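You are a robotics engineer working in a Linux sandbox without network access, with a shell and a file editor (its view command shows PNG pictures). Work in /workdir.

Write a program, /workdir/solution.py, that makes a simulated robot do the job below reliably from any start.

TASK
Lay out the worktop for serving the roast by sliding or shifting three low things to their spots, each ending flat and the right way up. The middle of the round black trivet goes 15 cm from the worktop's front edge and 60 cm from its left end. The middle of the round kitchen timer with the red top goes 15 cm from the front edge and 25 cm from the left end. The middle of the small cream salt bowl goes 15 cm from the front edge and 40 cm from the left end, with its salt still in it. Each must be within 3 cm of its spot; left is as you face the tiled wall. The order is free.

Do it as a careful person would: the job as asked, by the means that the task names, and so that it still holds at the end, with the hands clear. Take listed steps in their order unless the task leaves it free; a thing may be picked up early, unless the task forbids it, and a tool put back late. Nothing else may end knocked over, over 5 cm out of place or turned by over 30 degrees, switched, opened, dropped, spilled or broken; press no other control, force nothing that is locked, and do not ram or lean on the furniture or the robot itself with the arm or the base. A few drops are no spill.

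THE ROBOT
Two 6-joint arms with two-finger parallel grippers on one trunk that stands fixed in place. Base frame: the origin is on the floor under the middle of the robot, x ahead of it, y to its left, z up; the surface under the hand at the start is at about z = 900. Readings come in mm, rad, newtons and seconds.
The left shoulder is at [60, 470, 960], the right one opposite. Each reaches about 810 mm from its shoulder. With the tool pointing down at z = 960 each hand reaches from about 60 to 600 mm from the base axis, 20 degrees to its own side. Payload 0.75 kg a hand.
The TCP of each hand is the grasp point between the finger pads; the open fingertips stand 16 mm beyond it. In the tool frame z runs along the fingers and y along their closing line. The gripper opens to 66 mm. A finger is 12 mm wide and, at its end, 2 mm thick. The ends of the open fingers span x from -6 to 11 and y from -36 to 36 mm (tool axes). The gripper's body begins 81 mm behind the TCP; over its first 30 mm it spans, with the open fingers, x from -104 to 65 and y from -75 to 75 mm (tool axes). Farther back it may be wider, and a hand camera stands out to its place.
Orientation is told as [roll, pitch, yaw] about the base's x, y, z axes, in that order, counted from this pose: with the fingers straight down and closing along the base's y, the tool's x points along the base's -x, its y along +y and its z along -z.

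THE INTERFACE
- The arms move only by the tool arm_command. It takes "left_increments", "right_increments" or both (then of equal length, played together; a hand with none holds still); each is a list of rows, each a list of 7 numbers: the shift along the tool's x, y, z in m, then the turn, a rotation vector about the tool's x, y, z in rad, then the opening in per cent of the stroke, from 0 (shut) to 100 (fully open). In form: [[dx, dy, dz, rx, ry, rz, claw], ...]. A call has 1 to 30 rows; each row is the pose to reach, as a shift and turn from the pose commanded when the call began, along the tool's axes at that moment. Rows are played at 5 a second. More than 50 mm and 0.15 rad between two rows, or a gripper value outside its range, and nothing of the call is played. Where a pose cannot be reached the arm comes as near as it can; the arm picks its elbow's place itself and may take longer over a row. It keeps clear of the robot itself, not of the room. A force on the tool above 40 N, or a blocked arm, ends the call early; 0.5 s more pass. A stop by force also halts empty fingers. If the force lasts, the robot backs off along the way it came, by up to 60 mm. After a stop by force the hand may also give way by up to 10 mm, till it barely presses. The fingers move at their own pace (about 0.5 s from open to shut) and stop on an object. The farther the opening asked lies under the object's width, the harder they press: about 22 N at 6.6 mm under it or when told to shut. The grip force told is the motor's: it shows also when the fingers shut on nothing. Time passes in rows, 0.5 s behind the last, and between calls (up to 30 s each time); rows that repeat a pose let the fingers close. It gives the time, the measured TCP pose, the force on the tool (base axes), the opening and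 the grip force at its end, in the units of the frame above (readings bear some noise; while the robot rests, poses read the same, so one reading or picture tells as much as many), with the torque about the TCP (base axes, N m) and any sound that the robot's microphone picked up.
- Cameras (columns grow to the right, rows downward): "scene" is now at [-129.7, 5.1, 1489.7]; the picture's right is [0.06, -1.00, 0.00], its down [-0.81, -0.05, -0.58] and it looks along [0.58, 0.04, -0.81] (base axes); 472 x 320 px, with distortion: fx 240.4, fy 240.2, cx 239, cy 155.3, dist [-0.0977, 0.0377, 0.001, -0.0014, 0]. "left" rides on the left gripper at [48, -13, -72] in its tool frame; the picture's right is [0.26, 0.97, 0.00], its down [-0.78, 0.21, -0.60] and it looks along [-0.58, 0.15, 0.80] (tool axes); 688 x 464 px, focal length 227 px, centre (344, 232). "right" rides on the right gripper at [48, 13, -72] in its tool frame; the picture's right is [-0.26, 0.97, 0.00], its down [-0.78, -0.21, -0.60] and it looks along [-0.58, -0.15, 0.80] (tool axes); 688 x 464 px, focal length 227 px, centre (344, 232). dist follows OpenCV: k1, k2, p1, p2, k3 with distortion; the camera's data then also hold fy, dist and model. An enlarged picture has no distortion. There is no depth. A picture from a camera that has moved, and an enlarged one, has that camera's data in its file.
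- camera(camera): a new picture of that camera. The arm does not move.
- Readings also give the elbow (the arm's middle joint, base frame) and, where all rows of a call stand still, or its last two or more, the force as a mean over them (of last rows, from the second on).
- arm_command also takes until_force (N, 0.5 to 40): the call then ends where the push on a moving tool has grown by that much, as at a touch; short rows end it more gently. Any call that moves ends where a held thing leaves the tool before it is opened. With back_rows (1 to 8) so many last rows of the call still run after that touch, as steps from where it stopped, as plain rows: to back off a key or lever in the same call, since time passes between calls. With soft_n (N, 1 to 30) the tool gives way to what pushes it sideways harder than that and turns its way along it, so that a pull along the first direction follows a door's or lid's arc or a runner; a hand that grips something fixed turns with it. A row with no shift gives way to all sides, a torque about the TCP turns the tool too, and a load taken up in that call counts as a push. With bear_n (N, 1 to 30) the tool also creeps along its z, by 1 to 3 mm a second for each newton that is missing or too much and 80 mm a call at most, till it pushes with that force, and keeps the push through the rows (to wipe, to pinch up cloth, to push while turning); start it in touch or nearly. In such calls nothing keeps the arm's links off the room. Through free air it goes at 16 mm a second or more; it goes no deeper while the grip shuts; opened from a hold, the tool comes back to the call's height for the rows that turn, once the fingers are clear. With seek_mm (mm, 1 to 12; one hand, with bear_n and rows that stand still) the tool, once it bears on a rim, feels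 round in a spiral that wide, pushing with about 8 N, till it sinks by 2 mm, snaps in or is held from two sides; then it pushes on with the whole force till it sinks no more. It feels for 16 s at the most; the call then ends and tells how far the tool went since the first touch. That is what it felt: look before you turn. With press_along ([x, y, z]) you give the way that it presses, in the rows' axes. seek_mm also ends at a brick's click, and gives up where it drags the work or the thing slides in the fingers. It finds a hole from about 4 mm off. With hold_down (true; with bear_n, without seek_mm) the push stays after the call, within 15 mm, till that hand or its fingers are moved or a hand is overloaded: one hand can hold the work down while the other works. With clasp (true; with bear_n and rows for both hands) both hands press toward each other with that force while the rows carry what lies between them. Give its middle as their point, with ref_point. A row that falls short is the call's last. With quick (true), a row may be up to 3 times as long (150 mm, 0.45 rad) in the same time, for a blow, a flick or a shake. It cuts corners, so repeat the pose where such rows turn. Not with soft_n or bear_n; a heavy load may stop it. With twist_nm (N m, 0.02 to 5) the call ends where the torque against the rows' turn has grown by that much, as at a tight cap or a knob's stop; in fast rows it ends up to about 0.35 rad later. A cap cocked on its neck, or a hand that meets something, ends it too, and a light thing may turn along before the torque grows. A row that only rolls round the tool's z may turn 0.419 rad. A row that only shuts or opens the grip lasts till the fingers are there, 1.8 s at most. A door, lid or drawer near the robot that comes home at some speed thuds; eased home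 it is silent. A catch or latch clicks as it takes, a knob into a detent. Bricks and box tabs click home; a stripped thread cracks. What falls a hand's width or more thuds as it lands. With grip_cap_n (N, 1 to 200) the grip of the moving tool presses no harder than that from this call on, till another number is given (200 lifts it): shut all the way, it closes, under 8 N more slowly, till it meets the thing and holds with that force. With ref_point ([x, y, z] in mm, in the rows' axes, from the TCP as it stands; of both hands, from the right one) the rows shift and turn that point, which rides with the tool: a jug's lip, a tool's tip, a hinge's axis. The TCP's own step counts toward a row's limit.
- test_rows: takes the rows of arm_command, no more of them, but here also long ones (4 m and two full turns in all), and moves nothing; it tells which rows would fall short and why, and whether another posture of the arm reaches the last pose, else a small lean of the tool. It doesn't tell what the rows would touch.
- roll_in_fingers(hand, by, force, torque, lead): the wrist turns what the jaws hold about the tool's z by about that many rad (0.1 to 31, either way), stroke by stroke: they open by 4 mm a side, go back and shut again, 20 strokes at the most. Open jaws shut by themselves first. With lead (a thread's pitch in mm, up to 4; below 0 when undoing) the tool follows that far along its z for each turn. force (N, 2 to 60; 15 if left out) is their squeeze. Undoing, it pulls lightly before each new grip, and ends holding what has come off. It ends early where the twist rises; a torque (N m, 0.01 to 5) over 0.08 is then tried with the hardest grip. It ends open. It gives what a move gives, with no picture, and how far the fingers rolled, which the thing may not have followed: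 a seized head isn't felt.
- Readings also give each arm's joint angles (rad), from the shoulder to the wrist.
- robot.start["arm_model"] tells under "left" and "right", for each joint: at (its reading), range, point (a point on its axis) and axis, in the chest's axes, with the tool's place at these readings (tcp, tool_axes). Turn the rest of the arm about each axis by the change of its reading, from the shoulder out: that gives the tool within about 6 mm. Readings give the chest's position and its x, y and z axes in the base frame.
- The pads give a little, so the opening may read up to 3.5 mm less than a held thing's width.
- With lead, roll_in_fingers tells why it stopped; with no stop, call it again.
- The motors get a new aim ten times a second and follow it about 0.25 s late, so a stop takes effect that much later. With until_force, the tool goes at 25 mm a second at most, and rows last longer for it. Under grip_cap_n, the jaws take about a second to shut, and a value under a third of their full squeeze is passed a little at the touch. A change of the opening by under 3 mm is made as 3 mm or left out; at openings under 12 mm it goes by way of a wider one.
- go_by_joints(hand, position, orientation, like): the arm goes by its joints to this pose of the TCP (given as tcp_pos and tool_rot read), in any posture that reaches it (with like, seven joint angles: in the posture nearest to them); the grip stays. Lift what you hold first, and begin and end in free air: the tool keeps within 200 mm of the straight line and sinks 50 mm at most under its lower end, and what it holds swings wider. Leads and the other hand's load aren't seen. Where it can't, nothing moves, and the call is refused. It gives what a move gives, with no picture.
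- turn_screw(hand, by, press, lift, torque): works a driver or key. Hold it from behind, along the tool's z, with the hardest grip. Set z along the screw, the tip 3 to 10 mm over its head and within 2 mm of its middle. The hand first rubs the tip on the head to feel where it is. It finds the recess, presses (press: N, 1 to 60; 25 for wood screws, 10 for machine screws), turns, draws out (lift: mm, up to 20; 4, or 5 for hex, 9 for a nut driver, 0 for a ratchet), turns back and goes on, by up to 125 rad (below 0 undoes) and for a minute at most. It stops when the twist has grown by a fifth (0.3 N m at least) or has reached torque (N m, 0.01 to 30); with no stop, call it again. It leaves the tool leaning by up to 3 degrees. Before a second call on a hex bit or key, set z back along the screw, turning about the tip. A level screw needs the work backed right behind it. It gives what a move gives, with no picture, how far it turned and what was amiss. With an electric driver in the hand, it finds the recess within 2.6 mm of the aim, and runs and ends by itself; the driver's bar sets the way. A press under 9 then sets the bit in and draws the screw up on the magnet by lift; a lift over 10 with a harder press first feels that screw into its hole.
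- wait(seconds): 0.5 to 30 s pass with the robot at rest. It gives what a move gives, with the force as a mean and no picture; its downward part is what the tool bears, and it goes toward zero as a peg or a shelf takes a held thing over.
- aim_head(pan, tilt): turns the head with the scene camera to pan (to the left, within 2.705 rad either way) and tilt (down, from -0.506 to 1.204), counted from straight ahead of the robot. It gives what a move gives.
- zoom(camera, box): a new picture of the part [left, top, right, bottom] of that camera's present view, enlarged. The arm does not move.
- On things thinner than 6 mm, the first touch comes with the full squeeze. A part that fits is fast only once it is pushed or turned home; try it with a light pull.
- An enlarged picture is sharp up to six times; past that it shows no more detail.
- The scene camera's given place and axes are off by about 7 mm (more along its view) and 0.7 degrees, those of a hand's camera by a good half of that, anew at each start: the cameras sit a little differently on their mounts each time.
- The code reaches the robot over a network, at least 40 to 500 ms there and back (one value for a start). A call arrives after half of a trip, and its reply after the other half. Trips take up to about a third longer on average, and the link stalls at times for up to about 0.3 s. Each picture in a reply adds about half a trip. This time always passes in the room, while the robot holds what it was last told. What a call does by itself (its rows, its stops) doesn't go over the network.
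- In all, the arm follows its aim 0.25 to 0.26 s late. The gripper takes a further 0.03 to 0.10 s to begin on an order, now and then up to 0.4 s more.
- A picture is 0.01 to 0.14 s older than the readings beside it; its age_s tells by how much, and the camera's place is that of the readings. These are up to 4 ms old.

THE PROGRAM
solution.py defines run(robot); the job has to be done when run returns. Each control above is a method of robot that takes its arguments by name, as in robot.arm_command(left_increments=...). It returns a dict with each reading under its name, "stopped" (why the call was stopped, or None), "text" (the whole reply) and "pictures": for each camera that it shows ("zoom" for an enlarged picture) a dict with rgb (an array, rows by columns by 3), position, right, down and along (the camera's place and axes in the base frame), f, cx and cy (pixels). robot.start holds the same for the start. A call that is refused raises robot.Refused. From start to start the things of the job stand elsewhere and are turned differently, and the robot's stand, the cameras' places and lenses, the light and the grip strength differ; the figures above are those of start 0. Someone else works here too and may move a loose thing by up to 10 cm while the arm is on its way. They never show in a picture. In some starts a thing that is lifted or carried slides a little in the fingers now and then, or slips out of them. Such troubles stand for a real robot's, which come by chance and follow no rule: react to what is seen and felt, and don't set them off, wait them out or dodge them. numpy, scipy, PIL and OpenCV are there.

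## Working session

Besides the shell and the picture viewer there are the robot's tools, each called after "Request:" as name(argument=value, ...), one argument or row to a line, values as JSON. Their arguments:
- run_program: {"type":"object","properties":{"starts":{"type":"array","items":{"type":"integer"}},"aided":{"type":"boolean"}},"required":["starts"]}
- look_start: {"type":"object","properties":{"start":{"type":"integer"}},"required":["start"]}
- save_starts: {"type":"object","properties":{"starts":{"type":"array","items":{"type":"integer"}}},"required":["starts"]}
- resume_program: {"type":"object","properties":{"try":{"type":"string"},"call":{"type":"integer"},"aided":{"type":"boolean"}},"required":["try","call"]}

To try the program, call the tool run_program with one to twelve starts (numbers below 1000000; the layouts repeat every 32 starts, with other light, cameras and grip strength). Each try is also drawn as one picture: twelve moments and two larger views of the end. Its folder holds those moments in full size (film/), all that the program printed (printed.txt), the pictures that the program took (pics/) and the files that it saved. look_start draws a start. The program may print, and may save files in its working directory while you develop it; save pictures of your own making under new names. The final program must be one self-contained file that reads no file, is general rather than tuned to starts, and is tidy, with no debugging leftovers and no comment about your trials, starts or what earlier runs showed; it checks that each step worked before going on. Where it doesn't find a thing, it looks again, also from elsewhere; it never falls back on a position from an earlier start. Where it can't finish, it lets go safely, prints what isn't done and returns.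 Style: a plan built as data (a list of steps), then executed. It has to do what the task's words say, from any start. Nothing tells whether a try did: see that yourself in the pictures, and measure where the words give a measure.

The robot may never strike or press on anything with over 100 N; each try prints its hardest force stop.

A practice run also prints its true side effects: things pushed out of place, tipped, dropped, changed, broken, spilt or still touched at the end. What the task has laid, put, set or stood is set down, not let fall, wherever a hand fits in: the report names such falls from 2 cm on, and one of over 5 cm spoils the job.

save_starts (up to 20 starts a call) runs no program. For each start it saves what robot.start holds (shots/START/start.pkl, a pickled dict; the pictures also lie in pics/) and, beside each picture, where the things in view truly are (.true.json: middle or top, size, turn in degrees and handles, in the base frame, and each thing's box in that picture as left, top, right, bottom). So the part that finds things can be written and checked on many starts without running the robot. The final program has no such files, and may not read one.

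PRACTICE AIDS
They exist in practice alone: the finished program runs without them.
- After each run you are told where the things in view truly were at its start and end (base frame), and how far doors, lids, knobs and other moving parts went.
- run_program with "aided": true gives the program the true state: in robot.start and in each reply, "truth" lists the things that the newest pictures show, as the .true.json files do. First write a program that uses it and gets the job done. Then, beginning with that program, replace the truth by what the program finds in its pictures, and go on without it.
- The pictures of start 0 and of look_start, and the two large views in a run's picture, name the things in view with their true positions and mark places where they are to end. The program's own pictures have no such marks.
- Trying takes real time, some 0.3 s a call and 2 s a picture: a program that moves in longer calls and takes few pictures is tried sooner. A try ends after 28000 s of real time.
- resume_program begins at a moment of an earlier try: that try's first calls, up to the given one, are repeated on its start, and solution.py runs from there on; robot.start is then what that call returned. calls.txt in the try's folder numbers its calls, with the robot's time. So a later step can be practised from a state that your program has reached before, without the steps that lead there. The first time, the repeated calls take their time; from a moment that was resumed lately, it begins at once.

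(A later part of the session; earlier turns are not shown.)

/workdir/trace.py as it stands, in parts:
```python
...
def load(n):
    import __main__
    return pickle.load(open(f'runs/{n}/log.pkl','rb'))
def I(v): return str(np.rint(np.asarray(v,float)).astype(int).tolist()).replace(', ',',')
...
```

```bash
cd /workdir && cat src/e_job.py src/x_log.py
```

```text
# -------------------------------------------------------------------- pushing

SURE = 0.7     # score from which a thing counts as found, upright, in a free search
LIKELY = 0.55  # the same where it is expected
DESCENT = (62.0, 48.0, 36.0, 24.0, 12.0)
PACE = 16.0       # length of one step of a push
SAG = 3.0         # how far the fingertips hang under their reading, unless it has been felt
MAX_SHIFT = 24.0  # how far the arm's readings and the head camera may disagree


class Body:
    """The robot, with its latest readings."""

    def __init__(self, robot):
        self.robot = robot
        self.readings = dict(robot.start)
        self.mount = np.zeros(6)

    def call(self, control, **arguments):
        try:
            reply = getattr(self.robot, control)(**arguments)
        except self.robot.Refused as refusal:
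            raise Trouble(f"{control} was refused: {refusal}") from refusal
        self.readings.update(reply)
        return reply

    def view(self, camera="scene"):
        picture = self.call("camera", camera=camera)["pictures"][camera]
        return View(picture, self.mount) if camera == "scene" else View(picture)

    def aim(self, pan, tilt):
        self.call("aim_head", pan=float(pan), tilt=float(tilt))


class Push:
    """One stroke, carried out under the eyes of the head's and the hand's camera."""

    def __init__(self, job, stroke):
        self.job, self.stroke = job, stroke
        self.arm, self.thing = stroke.arm, stroke.thing
        self.shift = np.zeros(2)  # a place by the arm's readings, less that place by the head camera
        self.sag = SAG
        self.lift = 0.0           # extra height, taken where the fingertips graze the worktop
        self.free_force = 0.0     # upward force that the joints' friction alone shows

    def target(self, middle, back=0.0, up=0.0):
        return self.stroke.tcp(middle + self.shift, back, up + self.sag + self.lift)

    def cradle(self):
        """The place of a thing that touches both fingers."""
        return (self.arm.tcp - self.stroke.offset)[:2] - self.shift

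    def seen_by_head(self, view, thing, expected, reach):
        """The thing's place near the expected one; None while the arm covers it."""
        place, value = find(view, thing, around(expected, reach))
        if value > LIKELY and np.linalg.norm(place - expected) < reach + 4:
            return place
        rim = at_height(expected + 0.9 * thing.radius * OUTWARD, TOP + thing.height)
        if self.arm.hides(view, rim) < 0.25:
            raise Trouble(f"the {thing.name} is not where it should be")
        return None

    def seen_by_hand(self, expected):
        """How far the hand's camera sees the timer or the bowl from this place, with a score."""
        feet = at_height(expected, TOP) + lattice(*[np.arange(-20, 21, 5.0)] * 2, np.arange(-5, 16, 5.0))
        foot, value = find_by_outline(self.job.body.view(self.arm.side), self.thing, feet, vertical=2.0)
        return foot[:2] - expected, value

    def watch(self, expected, reach):
        """Make sure that all things are where they should be; tell where the head sees the pushed one."""
        view = self.job.body.view()
        for other, place in self.job.places.items():
            if other is not self.thing:
                self.seen_by_head(view, other, place, 8)
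        seen = self.seen_by_head(view, self.thing, expected, reach)
        if seen is None and self.thing in PROFILES:
            error, value = self.seen_by_hand(expected + self.shift)
            if value < 0.35 or np.linalg.norm(error) > 40:
                raise Trouble(f"the {self.thing.name} is not before the fingers")
        return seen

    def hover(self):
        stroke = self.stroke
        self.arm.gap = self.thing.gap
        self.arm.go(self.target(stroke.start, stroke.back, HOVER), stroke.axes, within=8.0)
        if self.thing in PROFILES:
            error, value = self.seen_by_hand(stroke.start)
            if value > LIKELY:
                self.shift = np.clip(0.5 * error, -10, 10)
        self.watch(stroke.start, 8)

    def come_down(self):
        stroke = self.stroke
        for up in DESCENT:
            self.arm.go(self.target(stroke.start, stroke.back, up), stroke.axes, within=5.0, step=6.0)
            self.free_force = max(self.free_force, self.arm.upward_force)
            self.watch(stroke.start, 8)
        tips = self.arm.tcp + leading_edges(self.thing.gap)[:, 0] @ stroke.axes.T
        if self.thing is TRIVET and self.job.worktop.inside(tips[:, :2]).min() > 15:
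            self.sag = self.arm.touch_down(36.0) - stroke.tcp(stroke.start, up=-self.thing.skim)[2]
            if self.sag > 17:
                raise Trouble("something is under the fingers")

    def close_in(self):
        stroke = self.stroke
        for back in np.linspace(stroke.back, 0, 2 + int(stroke.back / 10)):
            self.step(stroke.start - back * stroke.facing)

    def step(self, middle):
        """Move the cradle to this place, and keep the fingertips just over the worktop."""
        for _ in range(5):
            self.arm.move(self.target(middle), self.stroke.axes)
            if self.arm.upward_force > self.free_force + 4 and self.lift < 6:
                self.lift += 3.0
            elif abs(self.arm.tcp[2] - self.target(middle)[2]) < 0.6 * self.thing.skim:
                return
        self.arm.move(self.arm.tcp + (0, 0, 20), self.stroke.axes)
        raise Trouble("the fingers do not keep their height")

    def course(self, here, ahead):
        """The way back onto the stroke's line, as far as the thing stays between both fingers."""
        stroke = self.stroke
        off = (here - stroke.start) @ (-stroke.way[1], stroke.way[0])
        wanted = bearing(stroke.way) - np.clip(math.degrees(math.atan2(off, ahead)), -22, 22)
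        facing, limit = bearing(stroke.facing), max(0.75 * stroke.spread, 19)
        return heading(facing + np.clip(wrapped(wanted - facing), -limit, limit))

    def drive(self):
        start, way = self.stroke.start, self.stroke.way
        stalls = 0
        while stalls < 4:
            here = self.cradle()
            rest = (self.stroke.end - here) @ way
            if rest < 2:
                return
            ahead = min(PACE, 2 + 0.7 * rest)
            self.step(here + ahead * self.course(here, ahead))
            seen = self.watch(self.cradle(), 20)
            if seen is not None and ((seen - start) @ way > 4 or (self.cradle() - seen) @ way > 0):
                self.shift = self.shift + (self.cradle() - seen)
            if np.linalg.norm(self.shift) > MAX_SHIFT:
                raise Trouble(f"the {self.thing.name} has left the fingers")
            stalls += (self.cradle() - here) @ way < 0.25 * ahead
        raise Trouble(f"the {self.thing.name} does not get any farther")

    def run(self):
        self.hover()
        self.come_down()
        try:
            self.close_in()
            self.drive()
        finally:
            clear = self.arm.tcp - at_height((self.stroke.back + 4) * self.stroke.facing, -6.0)
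            self.arm.move(clear, self.stroke.axes)


# -------------------------------------------------------------------- the job

class Job:
    """The steps that a plan is made of."""

    def __init__(self, robot):
        self.body = Body(robot)
        self.arms = [Arm(self.body, side) for side in ("left", "right")]
        self.worktop = None
        self.places = {}
        self.failures = []

    def clear_hands(self):
        for arm in self.arms:
            arm.park()

    def calibrate(self):
        views = []
        for pan in (-0.65, 0.65):
            self.body.aim(pan, 1.18)
            views.append(self.body.view())
        self.body.mount = calibrate_mount(views)

    def measure_worktop(self):
        """Look at the edges till two pictures agree."""
        found = []
        for pan, tilt in ((0.45, 0.9), (0.2, 0.9), (0.0, 1.0), (0.65, 1.0), (0.3, 0.75), (0.3, 1.1)):
            self.body.aim(pan, tilt)
            new = Worktop.measure(self.body.view())
            for old in found if new else ():
                if all(np.linalg.norm(new.place(spot) - old.place(spot)) < 6 for spot in SPOTS.values()):
                    self.worktop = Worktop((new.corner + old.corner) / 2, -unit(new.axes[1] + old.axes[1]))
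                    return
            found += [new] if new else []
        raise Trouble("the worktop's edges were not found")

    def head_view(self, turn=0.0):
        middle = self.worktop.place((150, 560))
        self.body.aim(math.atan2(middle[1], middle[0] + 130) + turn, 0.88)
        return self.body.view()

    def missing(self):
        return [thing for thing in THINGS if thing not in self.places]

    def survey(self):
        """Find the three things afresh, with the hands out of the way."""
        self.places = {}
        self.clear_hands()
        for turn in (0.0, -0.3, 0.3):
            view = self.head_view(turn)
            for thing in self.missing():
                place, value = find(view, thing, self.worktop.search_area())
                if value > SURE:
                    self.places[thing] = place
            if not self.missing():
                break
        for arm in self.arms:
            if self.missing():
                self.look_from_above(arm)
        if turn:
            view = self.head_view()
        self.worktop.see_clutter(view, self.places)

    def look_from_above(self, arm):
        """Seek missing things with a hand's camera, and let the head confirm what it finds."""
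        lookout = at_height(self.worktop.place((110, 380 if arm.side == "left" else 680)), TOP + 230)
        arm.go(lookout, tool_axes((0, -10, 0)), within=30.0)
        above = self.body.view(arm.side)
        arm.park()
        view = self.head_view()
        for thing in self.missing():
            hint, score = find(above, thing, self.worktop.search_area())
            place, value = find(view, thing, around(hint, 40))
            if min(score, value) > 0.45:
                self.places[thing] = place

    def miss(self, thing):
        """How far the thing was last seen from its spot."""
        if thing not in self.places:
            return math.inf
        return np.linalg.norm(self.places[thing] - self.worktop.place(SPOTS[thing]))

    def next_stroke(self, things):
        """The first stroke for the first of these things that is off its spot and has a free way."""
        for thing in things:
            if thing in self.places and self.miss(thing) >= CLOSE_ENOUGH:
                planner = Planner(self.arms, self.worktop, self.places, thing, self.failures)
                route = planner.route(self.worktop.place(SPOTS[thing]))
                if route:
                    return route[0]
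        return None

    def slide(self, thing):
        """Push stroke by stroke, till the thing is seen on its spot.  Things due before it come first."""
        for _ in range(7):
            if self.missing():
                self.survey()
            if thing not in self.places:
                raise Trouble(f"the {thing.name} was not found")
            if self.miss(thing) < CLOSE_ENOUGH:
                return
            stroke = self.next_stroke(THINGS[:THINGS.index(thing) + 1])
            if not stroke:
                raise Trouble(f"there is no free way for the {thing.name}")
            try:
                Push(self, stroke).run()
            except Trouble as trouble:
                print(f"Looking again: {trouble}.")
                self.failures.append(stroke)
            self.survey()

    def report(self):
        for thing in THINGS:
            if thing not in self.places:
                print(f"Not done: the {thing.name} is not seen standing on its spot.")
            else:
                verdict = "Done" if self.miss(thing) < TOLERANCE - 5 else "Not done"
                print(f"{verdict}: the {thing.name} is {self.miss(thing):.0f} mm from its spot.")


@dataclass(frozen=True)
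class Step:
    action: object
    arguments: tuple = ()
    vital: bool = True  # without it the later steps make no sense


def build_plan():
    """The things go from left to right.  Later rounds take up what was blocked or has been moved."""
    preparation = [Step(action) for action in (Job.clear_hands, Job.calibrate, Job.measure_worktop, Job.survey)]
    one_round = [Step(Job.slide, (thing,), vital=False) for thing in THINGS]
    return preparation + 3 * one_round + [Step(Job.clear_hands)]


def run(robot):
    job = Job(robot)
    for step in build_plan():
        try:
            step.action(job, *step.arguments)
        except Trouble as trouble:
            print(f"Could not {step.action.__name__.replace('_', ' ')}: {trouble}.")
            if step.vital:
                break
    job.report()


# ---- development logging
import pickle, sys
LOG=[]; NOTES=[]; TRUE={}
_run=run; _call=Body.call
def call(self,control,**k):
    r=_call(self,control,**k)
    for t in r.get('truth',[]): TRUE[t['name']]=t
    f=sys._getframe(1); st=[]
    while f: st.append(f.f_code.co_name); f=f.f_back
    tag=[n for n in st if n in('park','hover','come_down','close_in','drive','run','calibrate','measure_worktop','survey','check')][0]
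    LOG.append(dict(name=control,tag=tag,args=k,pics=r.get('pictures',{}),mount=self.mount,read={a:b for a,b in self.readings.items() if a not in('pictures','truth','arm_model')},true=dict(TRUE)))
    return r
Body.call=call
def spy(cls,name,fn):
    old=getattr(cls,name) if cls else globals()[name]
    def new(*a,**k):
        i=len(LOG); r=None
        try:
            r=old(*a,**k); return r
        finally: NOTES.append((name,i,len(LOG),fn(r,*a,**k)))
    setattr(cls,name,new) if cls else globals().__setitem__(name,new)
spy(None,'find',lambda r,v,t,c:(t.name,len(c),r))
spy(None,'find_by_outline',lambda r,v,t,f,vertical=0:(t.name,vertical,r))
spy(Arm,'hides',lambda r,*a:r)
spy(Arm,'move',lambda r,s,tcp,axes,step=6:(s.side,tcp,s.tcp,step))
spy(Push,'run',lambda r,s:dict(thing=s.thing.name,side=s.arm.side,start=s.stroke.start,end=s.stroke.end,cost=s.stroke.cost,back=s.stroke.back,offset=s.stroke.offset,shift=s.shift,sag=s.sag,lift=s.lift,free=s.free_force,ang=s.arm._state(s.stroke.tcp(s.stroke.start),s.stroke.axes)[3:]))
spy(Job,'survey',lambda r,s:dict(places={t.name:p for t,p in s.places.items()},corner=s.worktop.corner,axes=s.worktop.axes,dist=s.worktop.distance.astype(np.float16)))
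def run(robot):
    try: _run(robot)
    finally: pickle.dump((LOG,NOTES),open('log.pkl','wb'))
```

```bash
cd /workdir && cat src/b1_find.py src/b2_top.py src/b3_cal.py; cat plantest.py; cat res.py trace.py
```

```text
def lattice(*ranges):
    """All combinations of the given values, one to a row."""
    return np.stack(np.meshgrid(*ranges, indexing="ij"), -1).reshape(-1, len(ranges))


def climb(score, start, steps, rounds=3):
    """Improve parameters on ever finer lattices.  Returns them with their score."""
    moves = lattice(*[np.arange(-2, 3) * step if step else [0.0] for step in steps])
    for _ in range(rounds):
        for _ in range(4):
            values = score(start + moves)
            k = values.argmax()
            start = start + moves[k]
            if not moves[k].any():
                break
        moves = moves / 2.5
    return start, values[k]


# The coloured part of the timer and of the bowl, as circles: (radius, height).
PROFILES = {TIMER: ((28, 50), (31, 55), (31, 61), (20, 62)),
            BOWL: ((23, 0), (30, 8), (36, 20), (43, 42))}
OUTWARD = heading(np.arange(0, 360, 9))


def outline_match(view, thing, feet, spread):
    """How much of the thing's outline shows, if it stood with its foot at these points."""
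    image = view.redness if thing is TIMER else view.whiteness
    shape = np.vstack([at_height(r * OUTWARD, float(z)) for r, z in PROFILES[thing]])
    values = []
    for some in np.array_split(feet, 1 + len(feet) // 500):
        pixels = view.project(some[:, None] + shape)
        edge = np.take_along_axis(pixels, (pixels @ OUTWARD.T).argmax(1)[..., None], 1)
        width = np.maximum(spread * np.ptp(edge[..., 0], axis=1), 1.0)[:, None, None] * OUTWARD
        step = view.read(image, edge - width) - view.read(image, edge + width)
        values.append(np.tanh(np.nan_to_num(step).clip(0) ** 2 / 0.3).mean(1))
    return np.concatenate(values)


def find_by_outline(view, thing, feet, vertical=0.0):
    """The best place for the timer or the bowl among these, with its score."""
    values = outline_match(view, thing, feet, 0.08)
    rough, _ = climb(lambda p: outline_match(view, thing, p, 0.04), feet[values.argmax()], (2, 2, vertical), 1)
    foot, _ = climb(lambda p: outline_match(view, thing, p, 0.012), rough, (1, 1, vertical / 2), 2)
    return foot, outline_match(view, thing, foot[None], 0.04)[0]


BAR_PITCH = 20.4
RING = 86.0  # radius of the middle of the trivet's ring
GRATE = TOP + 18.0


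def trivet_ribs():
    """Points along the middle of the trivet's bars and ring, and the way across each."""
    bars = lattice(np.arange(-72, 73, 12.0), np.arange(-3, 4) * BAR_PITCH)
    bars = bars[np.linalg.norm(bars, axis=1) < 76]
    ring = heading(np.arange(0, 360, 7.5))
    return np.vstack([bars, RING * ring]), np.vstack([np.tile((0.0, 1.0), (len(bars), 1)), ring])


def trivet_match(view, poses):
    """How well bars and ring stand out, for rows of (x, y, turn)."""
    points, across = (p @ (1, 1j) for p in trivet_ribs())
    turn = np.exp(1j * np.radians(poses[:, 2:]))
    lines = poses[:, :1] + 1j * poses[:, 1:2] + turn * (points + np.array([-8, 0, 8])[:, None, None] * across)
    before, on, after = view.sample(view.lightness, np.stack([lines.real, lines.imag], -1), GRATE)
    return np.tanh(np.nan_to_num(on - (before + after) / 2) / 0.25).mean(1)


def find_trivet(view, low, high):
    """The best place for the trivet's middle in a rectangle, with its score."""
    cell, reach = 2.0, 50
    xs, ys = (np.arange(a - reach * cell, b + reach * cell, cell) for a, b in zip(low, high))
    flat = view.sample(view.lightness, lattice(xs, ys), GRATE).reshape(len(xs), -1)
    flat = np.nan_to_num(flat, nan=np.nanmedian(flat)).astype(np.float32)
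    ribs = np.tanh((flat - cv2.GaussianBlur(flat, (0, 0), 3)) / 0.1)
    near = lattice(*[np.arange(-reach, reach + 1) * cell] * 2).reshape(2 * reach + 1, -1, 2)
    radius = np.linalg.norm(near, axis=2)
    guesses = []
    for turn in range(0, 180, 6):
        bars = np.cos(2 * np.pi * near @ heading(turn + 90) / BAR_PITCH) * (radius < 77)
        ring = 1.5 * np.cos(np.pi * (radius - RING) / 9) * (np.abs(radius - RING) < 9)
        fit = cv2.matchTemplate(ribs, (bars + ring).astype(np.float32), cv2.TM_CCORR)
        i, j = np.unravel_index(fit.argmax(), fit.shape)
        guesses.append((fit[i, j], xs[i + reach], ys[j + reach], turn))
    pose, value = climb(lambda p: trivet_match(view, p), np.array(max(guesses)[1:]), (1.2, 1.2, 1.5), 2)
    return pose[:2], value


def find(view, thing, candidates):
    """The best place for a thing among these places on the worktop, with its score."""
    if thing is TRIVET:
        return find_trivet(view, candidates.min(0), candidates.max(0))
    foot, value = find_by_outline(view, thing, at_height(candidates, TOP))
    return foot[:2], value


def around(place, reach):
    return place + lattice(*[np.arange(-reach, reach + 1, 4.0)] * 2)


# ---------------------------------------------------------------- the worktop

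SLAB = 24.0  # thickness of the worktop


def find_edge(view, z, anchors, along, inward, span, slants):
    """Points on the best straight border that has dark behind it; None if there is none.

    The border is sought on the plane at height z, through each anchor and at each slant.
    """
    def contrast(points, near, deep):
        outside = view.sample(view.lightness, points - near * inward, z)
        inside = [view.sample(view.lightness, points + d * inward, z) for d in deep]
        return np.nan_to_num(outside - np.max(inside, 0))

    lines = anchors[:, None, None] + heading(bearing(along) + slants)[:, None] * span[:, None]
    support = np.tanh(contrast(lines, 5, (5, 15, 30)).clip(0) / 0.25).mean(2)
    line = lines[np.unravel_index(support.argmax(), support.shape)]
    shifts = np.arange(-7, 7.1, 0.25)
    steps = contrast(line[:, None] + shifts[:, None] * inward, 2, (2,))
    sharp = steps.max(1) > max(0.06, 0.4 * np.percentile(steps.max(1), 70))
    if support.max() < 0.5 or sharp.mean() < 0.4:
        return None
    return (line + shifts[steps.argmax(1), None] * inward)[sharp]


def fit_line(points, along):
    line = cv2.fitLine(points.astype(np.float32), cv2.DIST_WELSCH, 1.5, 0.01, 0.001).ravel().astype(float)
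    return line[2:], line[:2] * np.sign(line[:2] @ along)


class Worktop:
    """The worktop's front left corner and axes, and what else stands on it."""

    CELL = 4.0
    SIZE = np.array([480.0, 1280.0])  # the part that is looked at: depth and length

    def __init__(self, corner, leftward):
        self.corner = corner
        self.axes = np.array([(leftward[1], -leftward[0]), -leftward])  # inward, rightward
        self.cells = self.place(lattice(*[np.arange(0, n, self.CELL) for n in self.SIZE]))
        self.shape = tuple((self.SIZE / self.CELL).astype(int))
        self.distance = np.full(self.shape, np.inf)

    @classmethod
    def measure(cls, view):
        """The worktop as its edges show in this picture, or None."""
        ahead, left = np.eye(2)
        edge = find_edge(view, TOP - SLAB, lattice(np.arange(170, 420, 3.0), [0.0]), left, ahead,
                         np.arange(-450, 300, 8.0), np.arange(-8, 8.1, 0.4))
        if edge is None:
            return None
        front, leftward = fit_line(edge, left)
        inward = np.array([leftward[1], -leftward[0]])
        anchors = front + 130 * inward + np.arange(150, 850, 3.0)[:, None] * leftward
        edge = find_edge(view, TOP, anchors, inward, -leftward,
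                         np.arange(-115, 130, 4.0), np.arange(-2, 2.1, 0.5))
        if edge is None:
            return None
        return cls(front + np.median((edge - front) @ leftward) * leftward, leftward)

    def place(self, measures):
        """The point at (distance from the front edge, distance from the left end)."""
        return self.corner + np.asarray(measures) @ self.axes

    def measures(self, xy):
        return (xy - self.corner) @ self.axes.T

    def depth(self, xy):
        return self.measures(xy)[..., 0]

    def inside(self, xy):
        return self.measures(xy).min(-1)

    def search_area(self):
        return self.place(lattice(np.arange(15, 340, 6.0), np.arange(20, 1150, 6.0)))

    def see_clutter(self, view, places):
        """Note all that is brighter or more colourful than the worktop, bar the three things."""
        colour = np.ptp(view.rgb, axis=2) / (view.rgb.mean(2) + 30)
        light, tint = (view.sample(image, self.cells, TOP + 15).reshape(self.shape)
                       for image in (view.lightness, colour))
        known = np.zeros(view.rgb.shape[:2], np.uint8)
        for thing, xy in places.items():
            rim = xy + (thing.radius + 6) * OUTWARD
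            pixels = view.project(np.vstack([at_height(rim, TOP), at_height(rim, TOP + thing.height)]))
            cv2.fillConvexPoly(known, cv2.convexHull(pixels.astype(np.int32)), 1)
        odd = (light > np.nanmedian(light) + 0.75) | (tint > np.nanmedian(tint) + 0.2)
        odd &= view.sample(known.astype(float), self.cells, TOP + 15).reshape(self.shape) == 0
        odd &= (self.measures(self.cells) > (170, 10)).all(1).reshape(self.shape)
        blobs, count = ndimage.label(ndimage.binary_opening(odd, np.ones((7, 7))))
        clutter = np.zeros(self.shape, np.uint8)
        for k in range(1, count + 1):
            cv2.fillConvexPoly(clutter, cv2.convexHull(np.argwhere(blobs == k)[:, ::-1].astype(np.int32)), 1)
        clutter[-1] = 1
        self.distance = self.CELL * ndimage.distance_transform_edt(clutter == 0)

    def clutter_distance(self, xy):
        cell = np.clip(np.rint(self.measures(xy) / self.CELL), 0, np.array(self.shape) - 1).astype(int)
        return self.distance[cell[..., 0], cell[..., 1]]


# ------------------------------------------------- calibrating the head camera

DECK_HEIGHT = 857.0
# The edges of the robot's own deck: a point, the way inward, and the stretch that is looked at.
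DECK_EDGES = (((-238.4, 0.0), (1, 0), np.arange(-560, 561, 10.0)),
              ((167.3, 0.0), (-1, 0), np.arange(-370, 371, 10.0)),
              ((-80.0, 586.5), (0, -1), np.arange(-135, 136, 5.0)),
              ((-80.0, -586.5), (0, 1), np.arange(-135, 136, 5.0)))
MOUNT_PLAY = np.array([4.0, 4.0, 6.0, 0.45, 0.45, 0.45])


def deck_edge(view, line, inward):
    """Where the dark deck ends in a picture, near the points of this line."""
    near = line[:, None] + np.arange(-30, 30.1, 0.5)[:, None] * inward
    outside, *inside = (view.sample(view.lightness, near + d * inward, DECK_HEIGHT) for d in (-3, 3, 10, 20))
    contrast = outside - np.max(inside, 0)
    clear = contrast.max(1) > 0.15
    rough = near[clear, contrast[clear].argmax(1)]
    shifts = np.arange(-7, 7.1, 0.5)
    profile = view.sample(view.rgb.mean(2), rough[:, None] + shifts[:, None] * inward, DECK_HEIGHT)
    weights = np.nan_to_num(-np.diff(profile)).clip(0) ** 2 + 1e-9
    return rough + (weights @ (shifts[1:] - 0.25) / weights.sum(1))[:, None] * inward


def calibrate_mount(views):
    """The camera's true seat on its mount: the one that puts the deck's edges where they are."""
    sightings = []
    for view, (anchor, inward, span) in itertools.product(views, DECK_EDGES):
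        points = deck_edge(view, anchor + span[:, None] * inward[::-1], np.array(inward))
        rays = (at_height(points, DECK_HEIGHT) - view.position) @ view.axes.T
        sightings.append((view, rays, anchor, inward))

    def misfit(mount):
        errors = [mount / MOUNT_PLAY]
        for view, rays, anchor, inward in sightings:
            position, axes = view.pose(mount)
            rays = rays @ axes
            points = position + rays * (DECK_HEIGHT - position[2]) / rays[:, 2:]
            errors.append((points[:, :2] - anchor) @ inward / 2)
        return np.concatenate(errors)

    rough = optimize.least_squares(misfit, np.zeros(6), loss="soft_l1").x
    return optimize.least_squares(misfit, rough, loss="cauchy").x


import time,types,multiprocessing as mp
from trace import *; from data import shots
import core
L,N=load('009_start12'); x=[x for x in N if x[0]=='survey'][0]; e=[e for e in L[x[1]:x[2]] if e['name']=='camera'][-1]
w=Worktop(x[3]['corner'],-x[3]['axes'][1]); w.see_clutter(View(e['pics']['scene'],e['mount']),{t:x[3]['places'][t.name] for t in THINGS}); DIST=w.distance
SH=[(s,{k:d[k] for k in d if k!='pictures'},T) for s,d,T in shots()]
def cooker(m,z):
    v,u=m[...,0],m[...,1]
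    body=(np.hypot((v-470)/135,(u-950)/165)-1)*140
    panel=np.max([318-v,880-u,u-1045,z-1015],0)
    dial=np.max([293-v,np.abs(u-905)-20,np.abs(z-972)-20],0)
    return np.min([body,panel,dial],0)
def case(seed):
    rng=np.random.default_rng(seed); s,d,T=SH[seed%24]
    h=T['herb dish']['centre']; w=Worktop(np.array([h[0]-360.,h[1]+565]),np.array([0,1.])); w.distance=DIST
    body=types.SimpleNamespace(readings=d); arms=[Arm(body,k) for k in('left','right')]
    P={t:np.array(T[NM[t.name]]['centre'][:2],float) for t in THINGS}; G={t:w.place(SPOTS[t]) for t in THINGS}
    who=THINGS[rng.integers(3)] if seed>=24 else None; when=THINGS[rng.integers(3)] if rng.random()<.35 else who
    log=[]; worst=999; t0=time.time(); n=0; moved=None
    def disturb():
        for _ in range(200):
            p=P[who]+rng.uniform(40,100)*heading(rng.uniform(0,360))
            if w.inside(p)>who.radius*.9 and w.clutter_distance(p)>who.radius+3 and cooker(w.measures(p),910.)>who.radius+3 and all(np.linalg.norm(p-P[o])>who.radius+o.radius+5 for o in THINGS if o is not who):
                P[who]=p; return {t.name[:4]:I(w.measures(P[t])) for t in THINGS}
    for t in THINGS*3:
        if who and t is when and not moved: moved=disturb()
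        for _ in range(6):
            if np.linalg.norm(P[t]-G[t])<CLOSE_ENOUGH: break
            r=core.next_stroke(arms,w,P,t,[]) if hasattr(core,'next_stroke') else (Planner(arms,w,P,t,[]).route(G[t]) or [None])[0]
            if not r: log.append(t.name[:4]+':none'); break
            out=hand_outline(r.thing.gap)@r.axes.T
            pts=np.array([r.tcp(p,0,up)+out for p in np.linspace(r.start-r.back*r.facing,r.end,12) for up in(0,40,85)])
            worst=min(worst,cooker(w.measures(pts[...,:2]),pts[...,2]).min()); P[r.thing]=r.end+rng.normal(0,2,2); n+=1
            log.append(f"{r.thing.name[:4]}:{r.arm.side[0]}{r.cost:.1f}")
    ok=all(np.linalg.norm(P[t]-G[t])<25 for t in THINGS)
    return seed,ok,worst,n,time.time()-t0,w.corner,moved,log
if __name__=='__main__':
    R=mp.Pool(2).map(case,eval(sys.argv[1]),1)
    for r in R:
        if not r[1] or r[2]<8 or r[3]>6 or len(R)<10: print(r[0],r[1],f'cook {r[2]:.0f} n {r[3]} t {r[4]:.0f}',I(r[5]),r[6],' '.join(r[7][:9]))
    print(len(R),'fail',sum(not r[1] for r in R),'near',sum(r[2]<8 for r in R),'mean strokes',np.mean([r[3] for r in R]),'max t',max(r[4] for r in R))
import sys,glob,re
from trace import *
for f in sorted(glob.glob(f'runs/{sys.argv[1]}_start*/log.pkl'),key=lambda f:int(re.findall(r'start(\d+)',f)[0])):
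    n=f.split('/')[1]; L,N,P=pushes(n); s=int(n.split('start')[1])
    S=[x[3] for x in N if x[0]=='survey']; T=L[-1]['true']
    out=f"{n} corner {I(S[0]['corner'])} {1000*S[0]['axes'][1][0]:.0f}"
    if T:
        h=T['herb dish']['centre']; c=np.array([h[0]-360,h[1]+565])
        for t in THINGS:
            p=np.array(T[NM[t.name]]['centre'][:2]); out+=f" | {t.name[:4]} true-goal {I(p-c-np.array(SPOTS[t])*(1,-1))} seen-true {I(S[-1]['places'].get(t.name,p+999)-p)}"
    print(out, 'maxF',I([max(np.linalg.norm(e['read'][a+'_wrist_force']) for e in L) for a in('left','right')]))
    for k,(_,a,b,d) in enumerate(P):
        e=L[b-1]['true']
        print(f"   #{k} {a}-{b} {d['thing'][:4]} {d['side'][0]} {I(d['start'])}->{I(d['end'])} ang {I(d['ang'])} shift {I(d['shift'])} cost {d['cost']:.1f} sag {d['sag']:.0f}+{d['lift']:.0f}", 'true end',I(e[NM[d['thing']]]['centre'][:2]) if e else '')
import pickle,sys,numpy as np
from core import *
np.set_printoptions(suppress=True,linewidth=220,precision=0)
NM={'timer':'kitchen timer','salt bowl':'salt bowl','trivet':'trivet'}
def load(n):
    import __main__
    return pickle.load(open(f'runs/{n}/log.pkl','rb'))
def I(v): return str(np.rint(np.asarray(v,float)).astype(int).tolist()).replace(', ',',')
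def pushes(n):
    L,N=load(n)
    return L,N,[x for x in N if x[0]=='run']
if __name__=='__main__':
    L,N,P=pushes(sys.argv[1])
    for k,(_,a,b,d) in enumerate(P):
        print(f"#{k} calls {a}-{b} {d['thing']} {d['side']} {I(d['start'])}->{I(d['end'])} ang {I(d['ang'])} back {d['back']:.0f} off {I(d['offset'])} shift {I(d['shift'])} cost {d['cost']:.2f} sag {d.get('sag',0):.0f}+{d.get('lift',0):.0f}", 'true',I(L[a]['true'][NM[d['thing']]]['centre'][:2])+'->'+I(L[b-1]['true'][NM[d['thing']]]['centre'][:2]) if L[a]['true'] else '')
        if str(k) in sys.argv[2:]:
            s=d['side']
            for i in range(a,b):
                e=L[i]; r=e['read']; t=e['true'].get(NM[d['thing']])
                if e['name']=='arm_command':
                    m=[x[3] for x in N if x[0]=='move' and x[1]<=i<x[2]][0]
                    print(f"  {i} {e['tag'][:5]} n{len(e['args'][s+'_increments'])} tcp {I(r[s+'_tcp_pos'])} err {I(np.array(r[s+'_tcp_pos'])-m[1])} rot {I(np.degrees(r[s+'_tool_rot']))} F {I(r[s+'_wrist_force'])} {'STOP' if r['stopped'] else ''}",end='')
                    print()
                else:
                    fs=[x[3] for x in N if x[0] in('find','find_by_outline') and x[1]==i+1 and x[3][0]==d['thing'] and (x[0]=='find' or x[3][1])]
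                    if fs and t: print(f"       {e['args']['camera']} true {I(t['centre'])} seen-true {I(fs[0][2][0][:2]-t['centre'][:2])} {fs[0][2][1]:.2f}", f"dz {fs[0][2][0][2]-900:.0f}" if len(fs[0][2][0])>2 else '')
                    elif fs: print(f"       {e['args']['camera']} seen {I(fs[0][2][0])} {fs[0][2][1]:.2f}")
```

```bash
cd /workdir && python3 res.py 011; ls runs | tail -12; cat runs/011_start8/printed.txt
```

```text
011_start7 corner [230,399] -0 | time true-goal [4,-3] seen-true [0,0] | salt true-goal [-1,-3] seen-true [0,0] | triv true-goal [1,-2] seen-true [1,0] maxF [12,26]
   #0 12-56 time r [333,-30]->[380,149] ang [63,43,-16] shift [15,-10] cost 2.4 sag 3+0 true end [384,147]
   #1 60-99 salt r [385,-145]->[380,-1] ang [92,12,0] shift [2,-6] cost 1.3 sag 3+0 true end [379,-3]
   #2 103-141 triv r [352,-349]->[380,-201] ang [79,15,0] shift [0,2] cost 1.3 sag 3+0 true end [381,-202]
011_start8 corner [231,549] -1 | time true-goal [91,-203] seen-true [2,-1] | salt true-goal [0,2] seen-true [-1,-2] | triv true-goal [0,1] seen-true [0,-2] maxF [21,25]
   #0 12-46 time l [403,118]->[431,148] ang [25,27,0] shift [3,0] cost 1.5 sag 3+0 true end [471,97]
   #1 50-90 salt r [403,-1]->[380,149] ang [98,40,-16] shift [0,-7] cost 2.7 sag 3+0 true end [380,152]
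   #2 95-142 triv r [355,-269]->[380,-51] ang [83,15,0] shift [0,2] cost 1.4 sag 2+0 true end [380,-49]
011_start14 corner [281,349] -1 | time true-goal [-4,-5] seen-true [2,1] | salt true-goal [3,0] seen-true [0,0] | triv true-goal [0,0] seen-true [1,0] maxF [11,26]
   #0 12-47 time r [380,-19]->[431,99] ang [67,35,0] shift [-3,1] cost 1.4 sag 3+0 true end [426,95]
   #1 51-91 salt r [496,-171]->[431,-51] ang [99,12,-16] shift [-3,5] cost 2.9 sag 3+0 true end [433,-50]
   #2 95-100 triv r [409,-447]->[431,-251] ang [84,15,0] shift [0,0] cost 1.4 sag 3+0 true end [399,-374]
   #3 104-139 triv r [399,-375]->[431,-251] ang [75,15,0] shift [2,5] cost 1.3 sag -0+0 true end [430,-250]
011_start19 corner [230,449] 0 | time true-goal [3,-2] seen-true [0,-1] | salt true-goal [-1,-4] seen-true [-1,-1] | triv true-goal [2,1] seen-true [0,0] maxF [34,26]
   #0 12-17 time l [352,112]->[380,199] ang [72,20,0] shift [0,0] cost 1.3 sag 3+0 true end [421,113]
   #1 20-75 time l [422,113]->[406,272] ang [84,10,-16] shift [-1,-3] cost 2.0 sag 3+0 true end [404,273]
   #2 79-109 time l [405,272]->[380,199] ang [-109,27,8] shift [0,-3] cost 1.4 sag 3+0 true end [383,198]
   #3 113-150 salt r [413,-76]->[380,49] ang [95,20,0] shift [-3,3] cost 1.5 sag 3+0 true end [379,46]
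   #4 154-191 triv r [387,-279]->[380,-151] ang [93,15,0] shift [5,9] cost 1.3 sag 5+0 true end [382,-149]
011_start20 corner [230,549] -0 | time true-goal [3,-1] seen-true [1,0] | salt true-goal [-1,-3] seen-true [-1,0] | triv true-goal [0,2] seen-true [0,0] maxF [25,27]
   #0 12-19 time l [360,203]->[380,299] ang [78,20,0] shift [-2,6] cost 1.3 sag 3+0 true end [413,232]
   #1 23-86 time l [438,247]->[408,465] ang [98,27,-16] shift [0,6] cost 1.7 sag 3+0 true end [415,461]
   #2 90-131 time l [415,461]->[380,299] ang [-102,27,8] shift [2,-3] cost 1.5 sag 3+0 true end [383,299]
   #3 135-173 salt r [362,11]->[380,149] ang [83,40,0] shift [-4,-1] cost 1.6 sag 3+0 true end [379,147]
   #4 177-224 triv r [360,-258]->[380,-51] ang [85,15,0] shift [4,8] cost 1.4 sag -1+0 true end [380,-48]
011_start21 corner [231,549] -0 | time true-goal [-6,-6] seen-true [0,0] | salt true-goal [0,0] seen-true [0,0] | triv true-goal [1,1] seen-true [0,-3] maxF [15,25]
   #0 12-52 time l [315,261]->[381,299] ang [30,27,0] shift [-3,6] cost 1.2 sag 3+0 true end [374,294]
   #1 56-94 salt r [446,36]->[381,149] ang [101,40,-16] shift [-9,-6] cost 4.7 sag 3+0 true end [380,150]
   #2 99-134 triv r [369,-184]->[381,-51] ang [85,15,0] shift [-2,2] cost 1.3 sag -0+0 true end [381,-49]
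011_start22 corner [230,549] -1 | time true-goal [-1,0] seen-true [0,0] | salt true-goal [0,-1] seen-true [0,-2] | triv true-goal [-1,2] seen-true [0,-2] maxF [30,29]
   #0 12-22 time l [378,192]->[380,299] ang [77,10,0] shift [-2,3] cost 1.7 sag 3+0 true end [457,199]
   #1 26-77 time l [455,197]->[380,299] ang [104,10,-16] shift [-1,2] cost 3.8 sag 3+0 true end [379,300]
   #2 81-117 salt r [348,45]->[380,149] ang [73,40,0] shift [-3,0] cost 1.5 sag 3+0 true end [380,149]
   #3 121-163 triv r [384,-222]->[380,-51] ang [92,15,0] shift [2,7] cost 1.3 sag -0+0 true end [379,-48]
011_start23 corner [281,449] 0 | time true-goal [-1,6] seen-true [3,0] | salt true-goal [2,-4] seen-true [-1,-2] | triv true-goal [0,0] seen-true [1,-1] maxF [33,24]
   #0 12-72 time l [432,86]->[431,199] ang [69,10,-16] shift [-3,0] cost 2.3 sag 3+0 true end [429,206]
   #1 76-112 salt r [488,-67]->[431,49] ang [98,20,-16] shift [-2,-2] cost 2.2 sag 3+0 true end [432,46]
   #2 116-168 triv r [384,-400]->[431,-151] ang [79,15,0] shift [6,5] cost 1.5 sag 3+3 true end [430,-150]
010_start16
010_start18
010_start7
010_start9
011_start14
011_start19
011_start20
011_start21
011_start22
011_start23
011_start7
011_start8
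Could not slide: there is no free way for the timer.
Could not slide: there is no free way for the timer.
Could not slide: there is no free way for the timer.
Not done: the timer is 224 mm from its spot.
Done: the salt bowl is 2 mm from its spot.
Done: the trivet is 0 mm from its spot.
```

```bash
cd /workdir && python3 trace.py 011_start8 0; ls runs/011_start8 runs/011_start8/film; python3 trace.py 011_start20 0 | head -30
```

```text
#0 calls 12-46 timer left [403,118]->[431,148] ang [25,27,0] back 21 off [-27,-13,25] shift [3,0] cost 1.51 sag 3+0 true [403,119]->[471,97]
  12 hover n16 tcp [355,91,995] err [-2,-6,-18] rot [2,-27,23] F [-8,18,-5] 
  13 hover n3 tcp [361,97,1013] err [4,1,0] rot [1,-27,26] F [-1,1,-9] 
       left true [403,119,917] seen-true [6,0] 1.00 dz -10
       scene true [403,119,917] seen-true [-2,0] 0.47 
       left true [403,119,917] seen-true [6,1] 1.00 dz -10
  17 come_ n4 tcp [358,99,989] err [-1,2,-1] rot [1,-27,25] F [3,-7,6] 
       scene true [403,119,917] seen-true [3,-2] 0.31 
       left true [403,119,917] seen-true [7,0] 0.99 dz -9
  20 come_ n3 tcp [359,97,979] err [-1,0,3] rot [0,-27,25] F [2,-5,7] 
       scene true [460,101,917] seen-true [-56,33] 0.02 
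       left true [471,97,917] seen-true [-54,16] 0.37 dz 15
  23 come_ n3 tcp [360,97,964] err [0,0,0] rot [0,-27,25] F [1,-4,7] 
       scene true [471,97,917] seen-true [-79,13] 0.01 
       left true [471,97,917] seen-true [-53,15] 0.42 dz 10
  26 come_ n3 tcp [362,98,952] err [2,1,0] rot [0,-27,25] F [1,-4,6] 
       scene true [471,97,917] seen-true [-57,26] 0.01 
       left true [471,97,917] seen-true [-86,18] 0.48 dz 19
  29 come_ n3 tcp [358,96,941] err [-2,-1,1] rot [0,-27,25] F [2,-3,6] 
       scene true [471,97,917] seen-true [-73,18] 0.01 
       left true [471,97,917] seen-true [-93,0] 0.54 dz 14
  32 close n3 tcp [362,98,927] err [2,1,-1] rot [0,-27,25] F [2,-3,6] 
  33 close n1 tcp [366,101,926] err [0,1,-2] rot [0,-27,25] F [9,-18,-1] 
  34 close n2 tcp [373,103,926] err [0,0,-2] rot [0,-27,25] F [-1,-1,-7] 
  35 close n2 tcp [379,106,929] err [0,0,1] rot [-1,-27,25] F [-10,14,-1] 
  36 drive n3 tcp [390,119,927] err [-1,1,-1] rot [1,-27,25] F [10,-18,0] 
       scene true [471,97,917] seen-true [-40,39] 0.01 
       left true [471,97,917] seen-true [-65,25] 0.66 dz 2
  39 drive n3 tcp [402,129,928] err [1,-1,0] rot [0,-27,25] F [10,-17,-1] 
       scene true [471,97,917] seen-true [-57,52] 0.01 
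       left true [471,97,917] seen-true [-57,35] 0.69 dz 2
  42 drive n2 tcp [405,135,928] err [-1,0,0] rot [0,-27,25] F [10,-17,0] 
       scene true [471,97,917] seen-true [-15,65] 0.02 
       left true [471,97,917] seen-true [-57,38] 0.60 dz 3
  45 run n5 tcp [381,122,934] err [-1,-3,0] rot [0,-27,24] F [11,-14,-3] 
#1 calls 50-90 salt bowl right [403,-1]->[380,149] ang [98,40,-16] back 33 off [4,-36,31] shift [0,-7] cost 2.70 sag 3+0 true [401,-1]->[380,152]
#2 calls 95-142 trivet right [355,-269]->[380,-51] ang [83,15,0] back 17 off [-11,-93,22] shift [0,2] cost 1.44 sag 2+0 true [355,-268]->[380,-49]
runs/011_start8:
calls.txt
film
film.png
log.pkl
pics
printed.txt
solution.py

runs/011_start8/film:
00_0s.png
01_23s.png
02_37s.png
03_63s.png
04_78s.png
05_95s.png
06_111s.png
07_124s.png
08_129s.png
09_135s.png
10_139s.png
11_149s.png
#0 calls 12-19 timer left [360,203]->[380,299] ang [78,20,0] back 21 off [-6,-28,25] shift [-2,6] cost 1.32 sag 3+0 true [360,204]->[413,232]
  12 hover n18 tcp [346,148,1004] err [-4,-6,-9] rot [0,-21,77] F [-10,16,-8] 
  13 hover n2 tcp [353,156,1012] err [3,1,-1] rot [0,-20,79] F [-2,1,-8] 
       left true [360,204,917] seen-true [-3,12] 1.00 dz -9
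       scene true [360,204,917] seen-true [-2,0] 0.96 
  16 come_ n4 tcp [343,160,989] err [-5,-1,-1] rot [1,-21,77] F [13,-18,3] 
       scene true [410,231,917] seen-true [-15,-7] 0.26 
       left true [413,232,917] seen-true [-49,-10] 0.32 dz 12
#1 calls 23-86 timer left [438,247]->[408,465] ang [98,27,-16] back 21 off [-2,-31,31] shift [0,6] cost 1.72 sag 3+0 true [441,247]->[415,461]
#2 calls 90-131 timer left [415,461]->[380,299] ang [-102,27,8] back 21 off [3,30,28] shift [2,-3] cost 1.46 sag 3+0 true [415,461]->[383,299]
#3 calls 135-173 salt bowl right [362,11]->[380,149] ang [83,40,0] back 30 off [-4,-34,25] shift [-4,-1] cost 1.56 sag 3+0 true [362,11]->[379,147]
#4 calls 177-224 trivet right [360,-258]->[380,-51] ang [85,15,0] back 17 off [-9,-93,22] shift [4,8] cost 1.42 sag -1+0 true [361,-257]->[380,-48]
```

```bash
cd /workdir && cat > dist.py <<'E'
import glob,pickle
from trace import *
for f in sorted(glob.glob('runs/*_start*/log.pkl')):
    n=f.split('/')[1]
    try: L,N=load(n)
    except Exception as ex: print(n,'bad'); continue
    if not L or not L[-1].get('true'): continue
    h=L[-1]['true'].get('herb dish')
    if not h: continue
    c=np.array([h['centre'][0]-360,h['centre'][1]+565])
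    for nm in L[-1]['true']:
        tr=[(i,np.array(e['true'][nm]['centre'][:2]),e) for i,e in enumerate(L) if nm in e['true']]
        ev=[]
        for (i,p,_),(j,q,e) in zip(tr,tr[1:]):
            if np.linalg.norm(q-p)>6 and (e['tag'] not in('drive','close_in') or np.linalg.norm(q-p)>35): ev.append((j,e['tag'],p,q,e))
        for j,tag,p,q,e in ev:
            r=e['read']; near=min((np.array(r[s+'_tcp_pos']) for s in('left','right')),key=lambda t:np.linalg.norm(t[:2]-p))
            print(n,nm,j,tag,I(p),'->',I(q),'d',I(q-p),'vu',I((q-c)*(1,-1)),'tcp',I(near))
E
python3 dist.py 2>&1 | head -70; ls runs/011_start8/pics | head -20
```

```text
006_start0 bad
007_start1 bad
007_start10 bad
007_start12 bad
007_start17 bad
007_start2 bad
007_start3 bad
007_start5 bad
007_start8 bad
008_start1 kitchen timer 11 come_down [342,-9] -> [373,57] d [31,66] vu [143,343] tcp [323,-58,999]
008_start1 kitchen timer 29 come_down [373,57] -> [376,63] d [3,6] vu [146,337] tcp [380,16,961]
008_start1 kitchen timer 32 come_down [376,63] -> [395,103] d [19,40] vu [165,297] tcp [402,55,953]
008_start1 dial 11 come_down [342,-9] -> [373,57] d [31,66] vu [143,343] tcp [323,-58,999]
008_start1 dial 29 come_down [373,57] -> [376,63] d [3,6] vu [146,337] tcp [380,16,961]
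008_start1 dial 32 come_down [376,63] -> [395,103] d [19,40] vu [165,297] tcp [402,55,953]
008_start1 bay leaf 138 come_down [575,-165] -> [604,-165] d [29,0] vu [374,565] tcp [455,-194,1008]
008_start1 red potato 10 come_down [563,85] -> [708,90] d [145,5] vu [478,310] tcp [320,-60,997]
008_start1 red potato 138 come_down [708,90] -> [641,171] d [-67,81] vu [411,229] tcp [455,-194,1008]
008_start1 red potato 171 drive [641,171] -> [708,90] d [67,-81] vu [478,310] tcp [402,-78,932]
008_start1 red potato 217 drive [708,90] -> [563,85] d [-145,-5] vu [333,315] tcp [379,-315,920]
008_start10 kitchen timer 21 come_down [311,-70] -> [310,-62] d [-1,8] vu [80,462] tcp [314,-102,957]
008_start10 kitchen timer 76 come_down [360,84] -> [370,96] d [10,12] vu [140,304] tcp [369,50,949]
008_start10 kitchen timer 99 come_down [371,99] -> [380,115] d [9,16] vu [150,285] tcp [387,74,955]
008_start10 kitchen timer 121 come_down [382,120] -> [388,134] d [6,14] vu [158,266] tcp [401,91,955]
008_start10 dial 21 come_down [311,-70] -> [310,-62] d [-1,8] vu [80,462] tcp [314,-102,957]
008_start10 dial 76 come_down [360,84] -> [370,96] d [10,12] vu [140,304] tcp [369,50,949]
008_start10 dial 99 come_down [371,99] -> [380,115] d [9,16] vu [150,285] tcp [387,74,955]
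008_start10 dial 121 come_down [382,120] -> [388,134] d [6,14] vu [158,266] tcp [401,91,955]
008_start10 bay leaf 13 come_down [604,-165] -> [575,-165] d [-29,0] vu [345,565] tcp [289,-113,1008]
008_start10 bay leaf 19 come_down [575,-165] -> [604,-165] d [29,0] vu [374,565] tcp [311,-110,971]
008_start10 bay leaf 64 come_down [604,-165] -> [575,-165] d [-29,0] vu [345,565] tcp [333,47,1002]
008_start10 bay leaf 74 come_down [575,-165] -> [604,-165] d [29,0] vu [374,565] tcp [358,38,956]
008_start10 bay leaf 91 come_down [604,-165] -> [575,-165] d [-29,0] vu [345,565] tcp [362,57,1002]
008_start10 bay leaf 105 come_down [575,-165] -> [604,-165] d [29,0] vu [374,565] tcp [360,-262,1033]
008_start10 bay leaf 109 come_down [604,-165] -> [575,-165] d [-29,0] vu [345,565] tcp [379,76,1006]
008_start10 bay leaf 124 park [575,-165] -> [604,-165] d [29,0] vu [374,565] tcp [404,89,1003]
008_start10 bay leaf 230 run [604,-165] -> [575,-165] d [-29,0] vu [345,565] tcp [292,-497,926]
008_start10 bay leaf 402 run [604,-165] -> [575,-165] d [-29,0] vu [345,565] tcp [289,-492,927]
008_start10 bay leaf 424 run [604,-165] -> [575,-165] d [-29,0] vu [345,565] tcp [288,-490,926]
008_start10 bay leaf 445 run [604,-165] -> [575,-165] d [-29,0] vu [345,565] tcp [286,-494,924]
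008_start10 red potato 15 come_down [578,182] -> [641,171] d [63,-11] vu [411,229] tcp [308,-119,980]
008_start10 red potato 21 come_down [641,171] -> [709,90] d [68,-81] vu [479,310] tcp [314,-102,957]
008_start10 red potato 105 come_down [709,90] -> [563,85] d [-146,-5] vu [333,315] tcp [360,-262,1033]
008_start10 red potato 106 come_down [563,85] -> [709,90] d [146,5] vu [479,310] tcp [381,78,999]
008_start10 red potato 125 park [709,90] -> [563,85] d [-146,-5] vu [333,315] tcp [369,-260,1046]
008_start10 red potato 129 come_down [563,85] -> [709,90] d [146,5] vu [479,310] tcp [444,-216,1011]
008_start10 red potato 130 come_down [709,90] -> [578,182] d [-131,92] vu [348,218] tcp [444,-216,1011]
008_start10 red potato 138 come_down [578,182] -> [709,90] d [131,-92] vu [479,310] tcp [457,-221,966]
008_start10 red potato 141 come_down [709,90] -> [578,182] d [-131,92] vu [348,218] tcp [461,-213,951]
008_start10 red potato 149 drive [578,182] -> [641,171] d [63,-11] vu [411,229] tcp [455,-207,929]
008_start10 red potato 166 drive [641,171] -> [709,90] d [68,-81] vu [479,310] tcp [399,-80,933]
008_start12 kitchen timer 26 come_down [462,140] -> [467,150] d [5,10] vu [187,350] tcp [460,117,948]
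008_start12 trivet 203 come_down [477,-257] -> [436,-293] d [-41,-36] vu [156,793] tcp [501,-368,983]
008_start12 dial 26 come_down [462,140] -> [467,150] d [5,10] vu [187,350] tcp [460,117,948]
008_start12 bay leaf 152 come_down [625,-65] -> [654,-65] d [29,0] vu [374,565] tcp [410,-99,991]
008_start12 red potato 85 come_down [758,190] -> [688,190] d [-70,0] vu [408,310] tcp [407,502,1053]
008_start12 red potato 86 come_down [688,190] -> [758,190] d [70,0] vu [478,310] tcp [490,459,1013]
008_start12 red potato 105 park [758,190] -> [688,190] d [-70,0] vu [408,310] tcp [400,475,1055]
008_start12 red potato 109 come_down [688,190] -> [758,190] d [70,0] vu [478,310] tcp [490,454,1017]
008_start12 red potato 148 park [758,190] -> [688,190] d [-70,0] vu [408,310] tcp [378,425,1054]
008_start12 red potato 152 come_down [688,190] -> [628,282] d [-60,92] vu [348,218] tcp [410,-99,991]
008_start12 red potato 159 come_down [628,282] -> [688,190] d [60,-92] vu [408,310] tcp [258,482,1115]
008_start12 red potato 162 come_down [688,190] -> [628,282] d [-60,92] vu [348,218] tcp [397,-99,957]
008_start12 red potato 165 come_down [628,282] -> [688,190] d [60,-92] vu [408,310] tcp [257,482,1115]
008_start12 red potato 171 drive [688,190] -> [628,282] d [-60,92] vu [348,218] tcp [391,-96,920]
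008_start12 red potato 174 drive [628,282] -> [758,190] d [130,-92] vu [478,310] tcp [257,483,1116]
008_start12 red potato 175 drive [758,190] -> [691,271] d [-67,81] vu [411,229] tcp [396,-64,920]
008_start12 red potato 179 drive [691,271] -> [758,190] d [67,-81] vu [478,310] tcp [400,-29,921]
008_start12 red potato 242 drive [758,190] -> [613,185] d [-145,-5] vu [333,315] tcp [449,-224,919]
008_start12 red potato 246 drive [613,185] -> [688,190] d [75,5] vu [408,310] tcp [447,-188,919]
000_left.json
000_left.png
000_right.json
000_right.png
000_scene.json
000_scene.png
005_scene.json
005_scene.png
007_scene.json
007_scene.png
009_scene.json
009_scene.png
011_scene.json
011_scene.png
013_scene.json
013_scene.png
017_left.json
017_left.png
018_scene.json
018_scene.png
```

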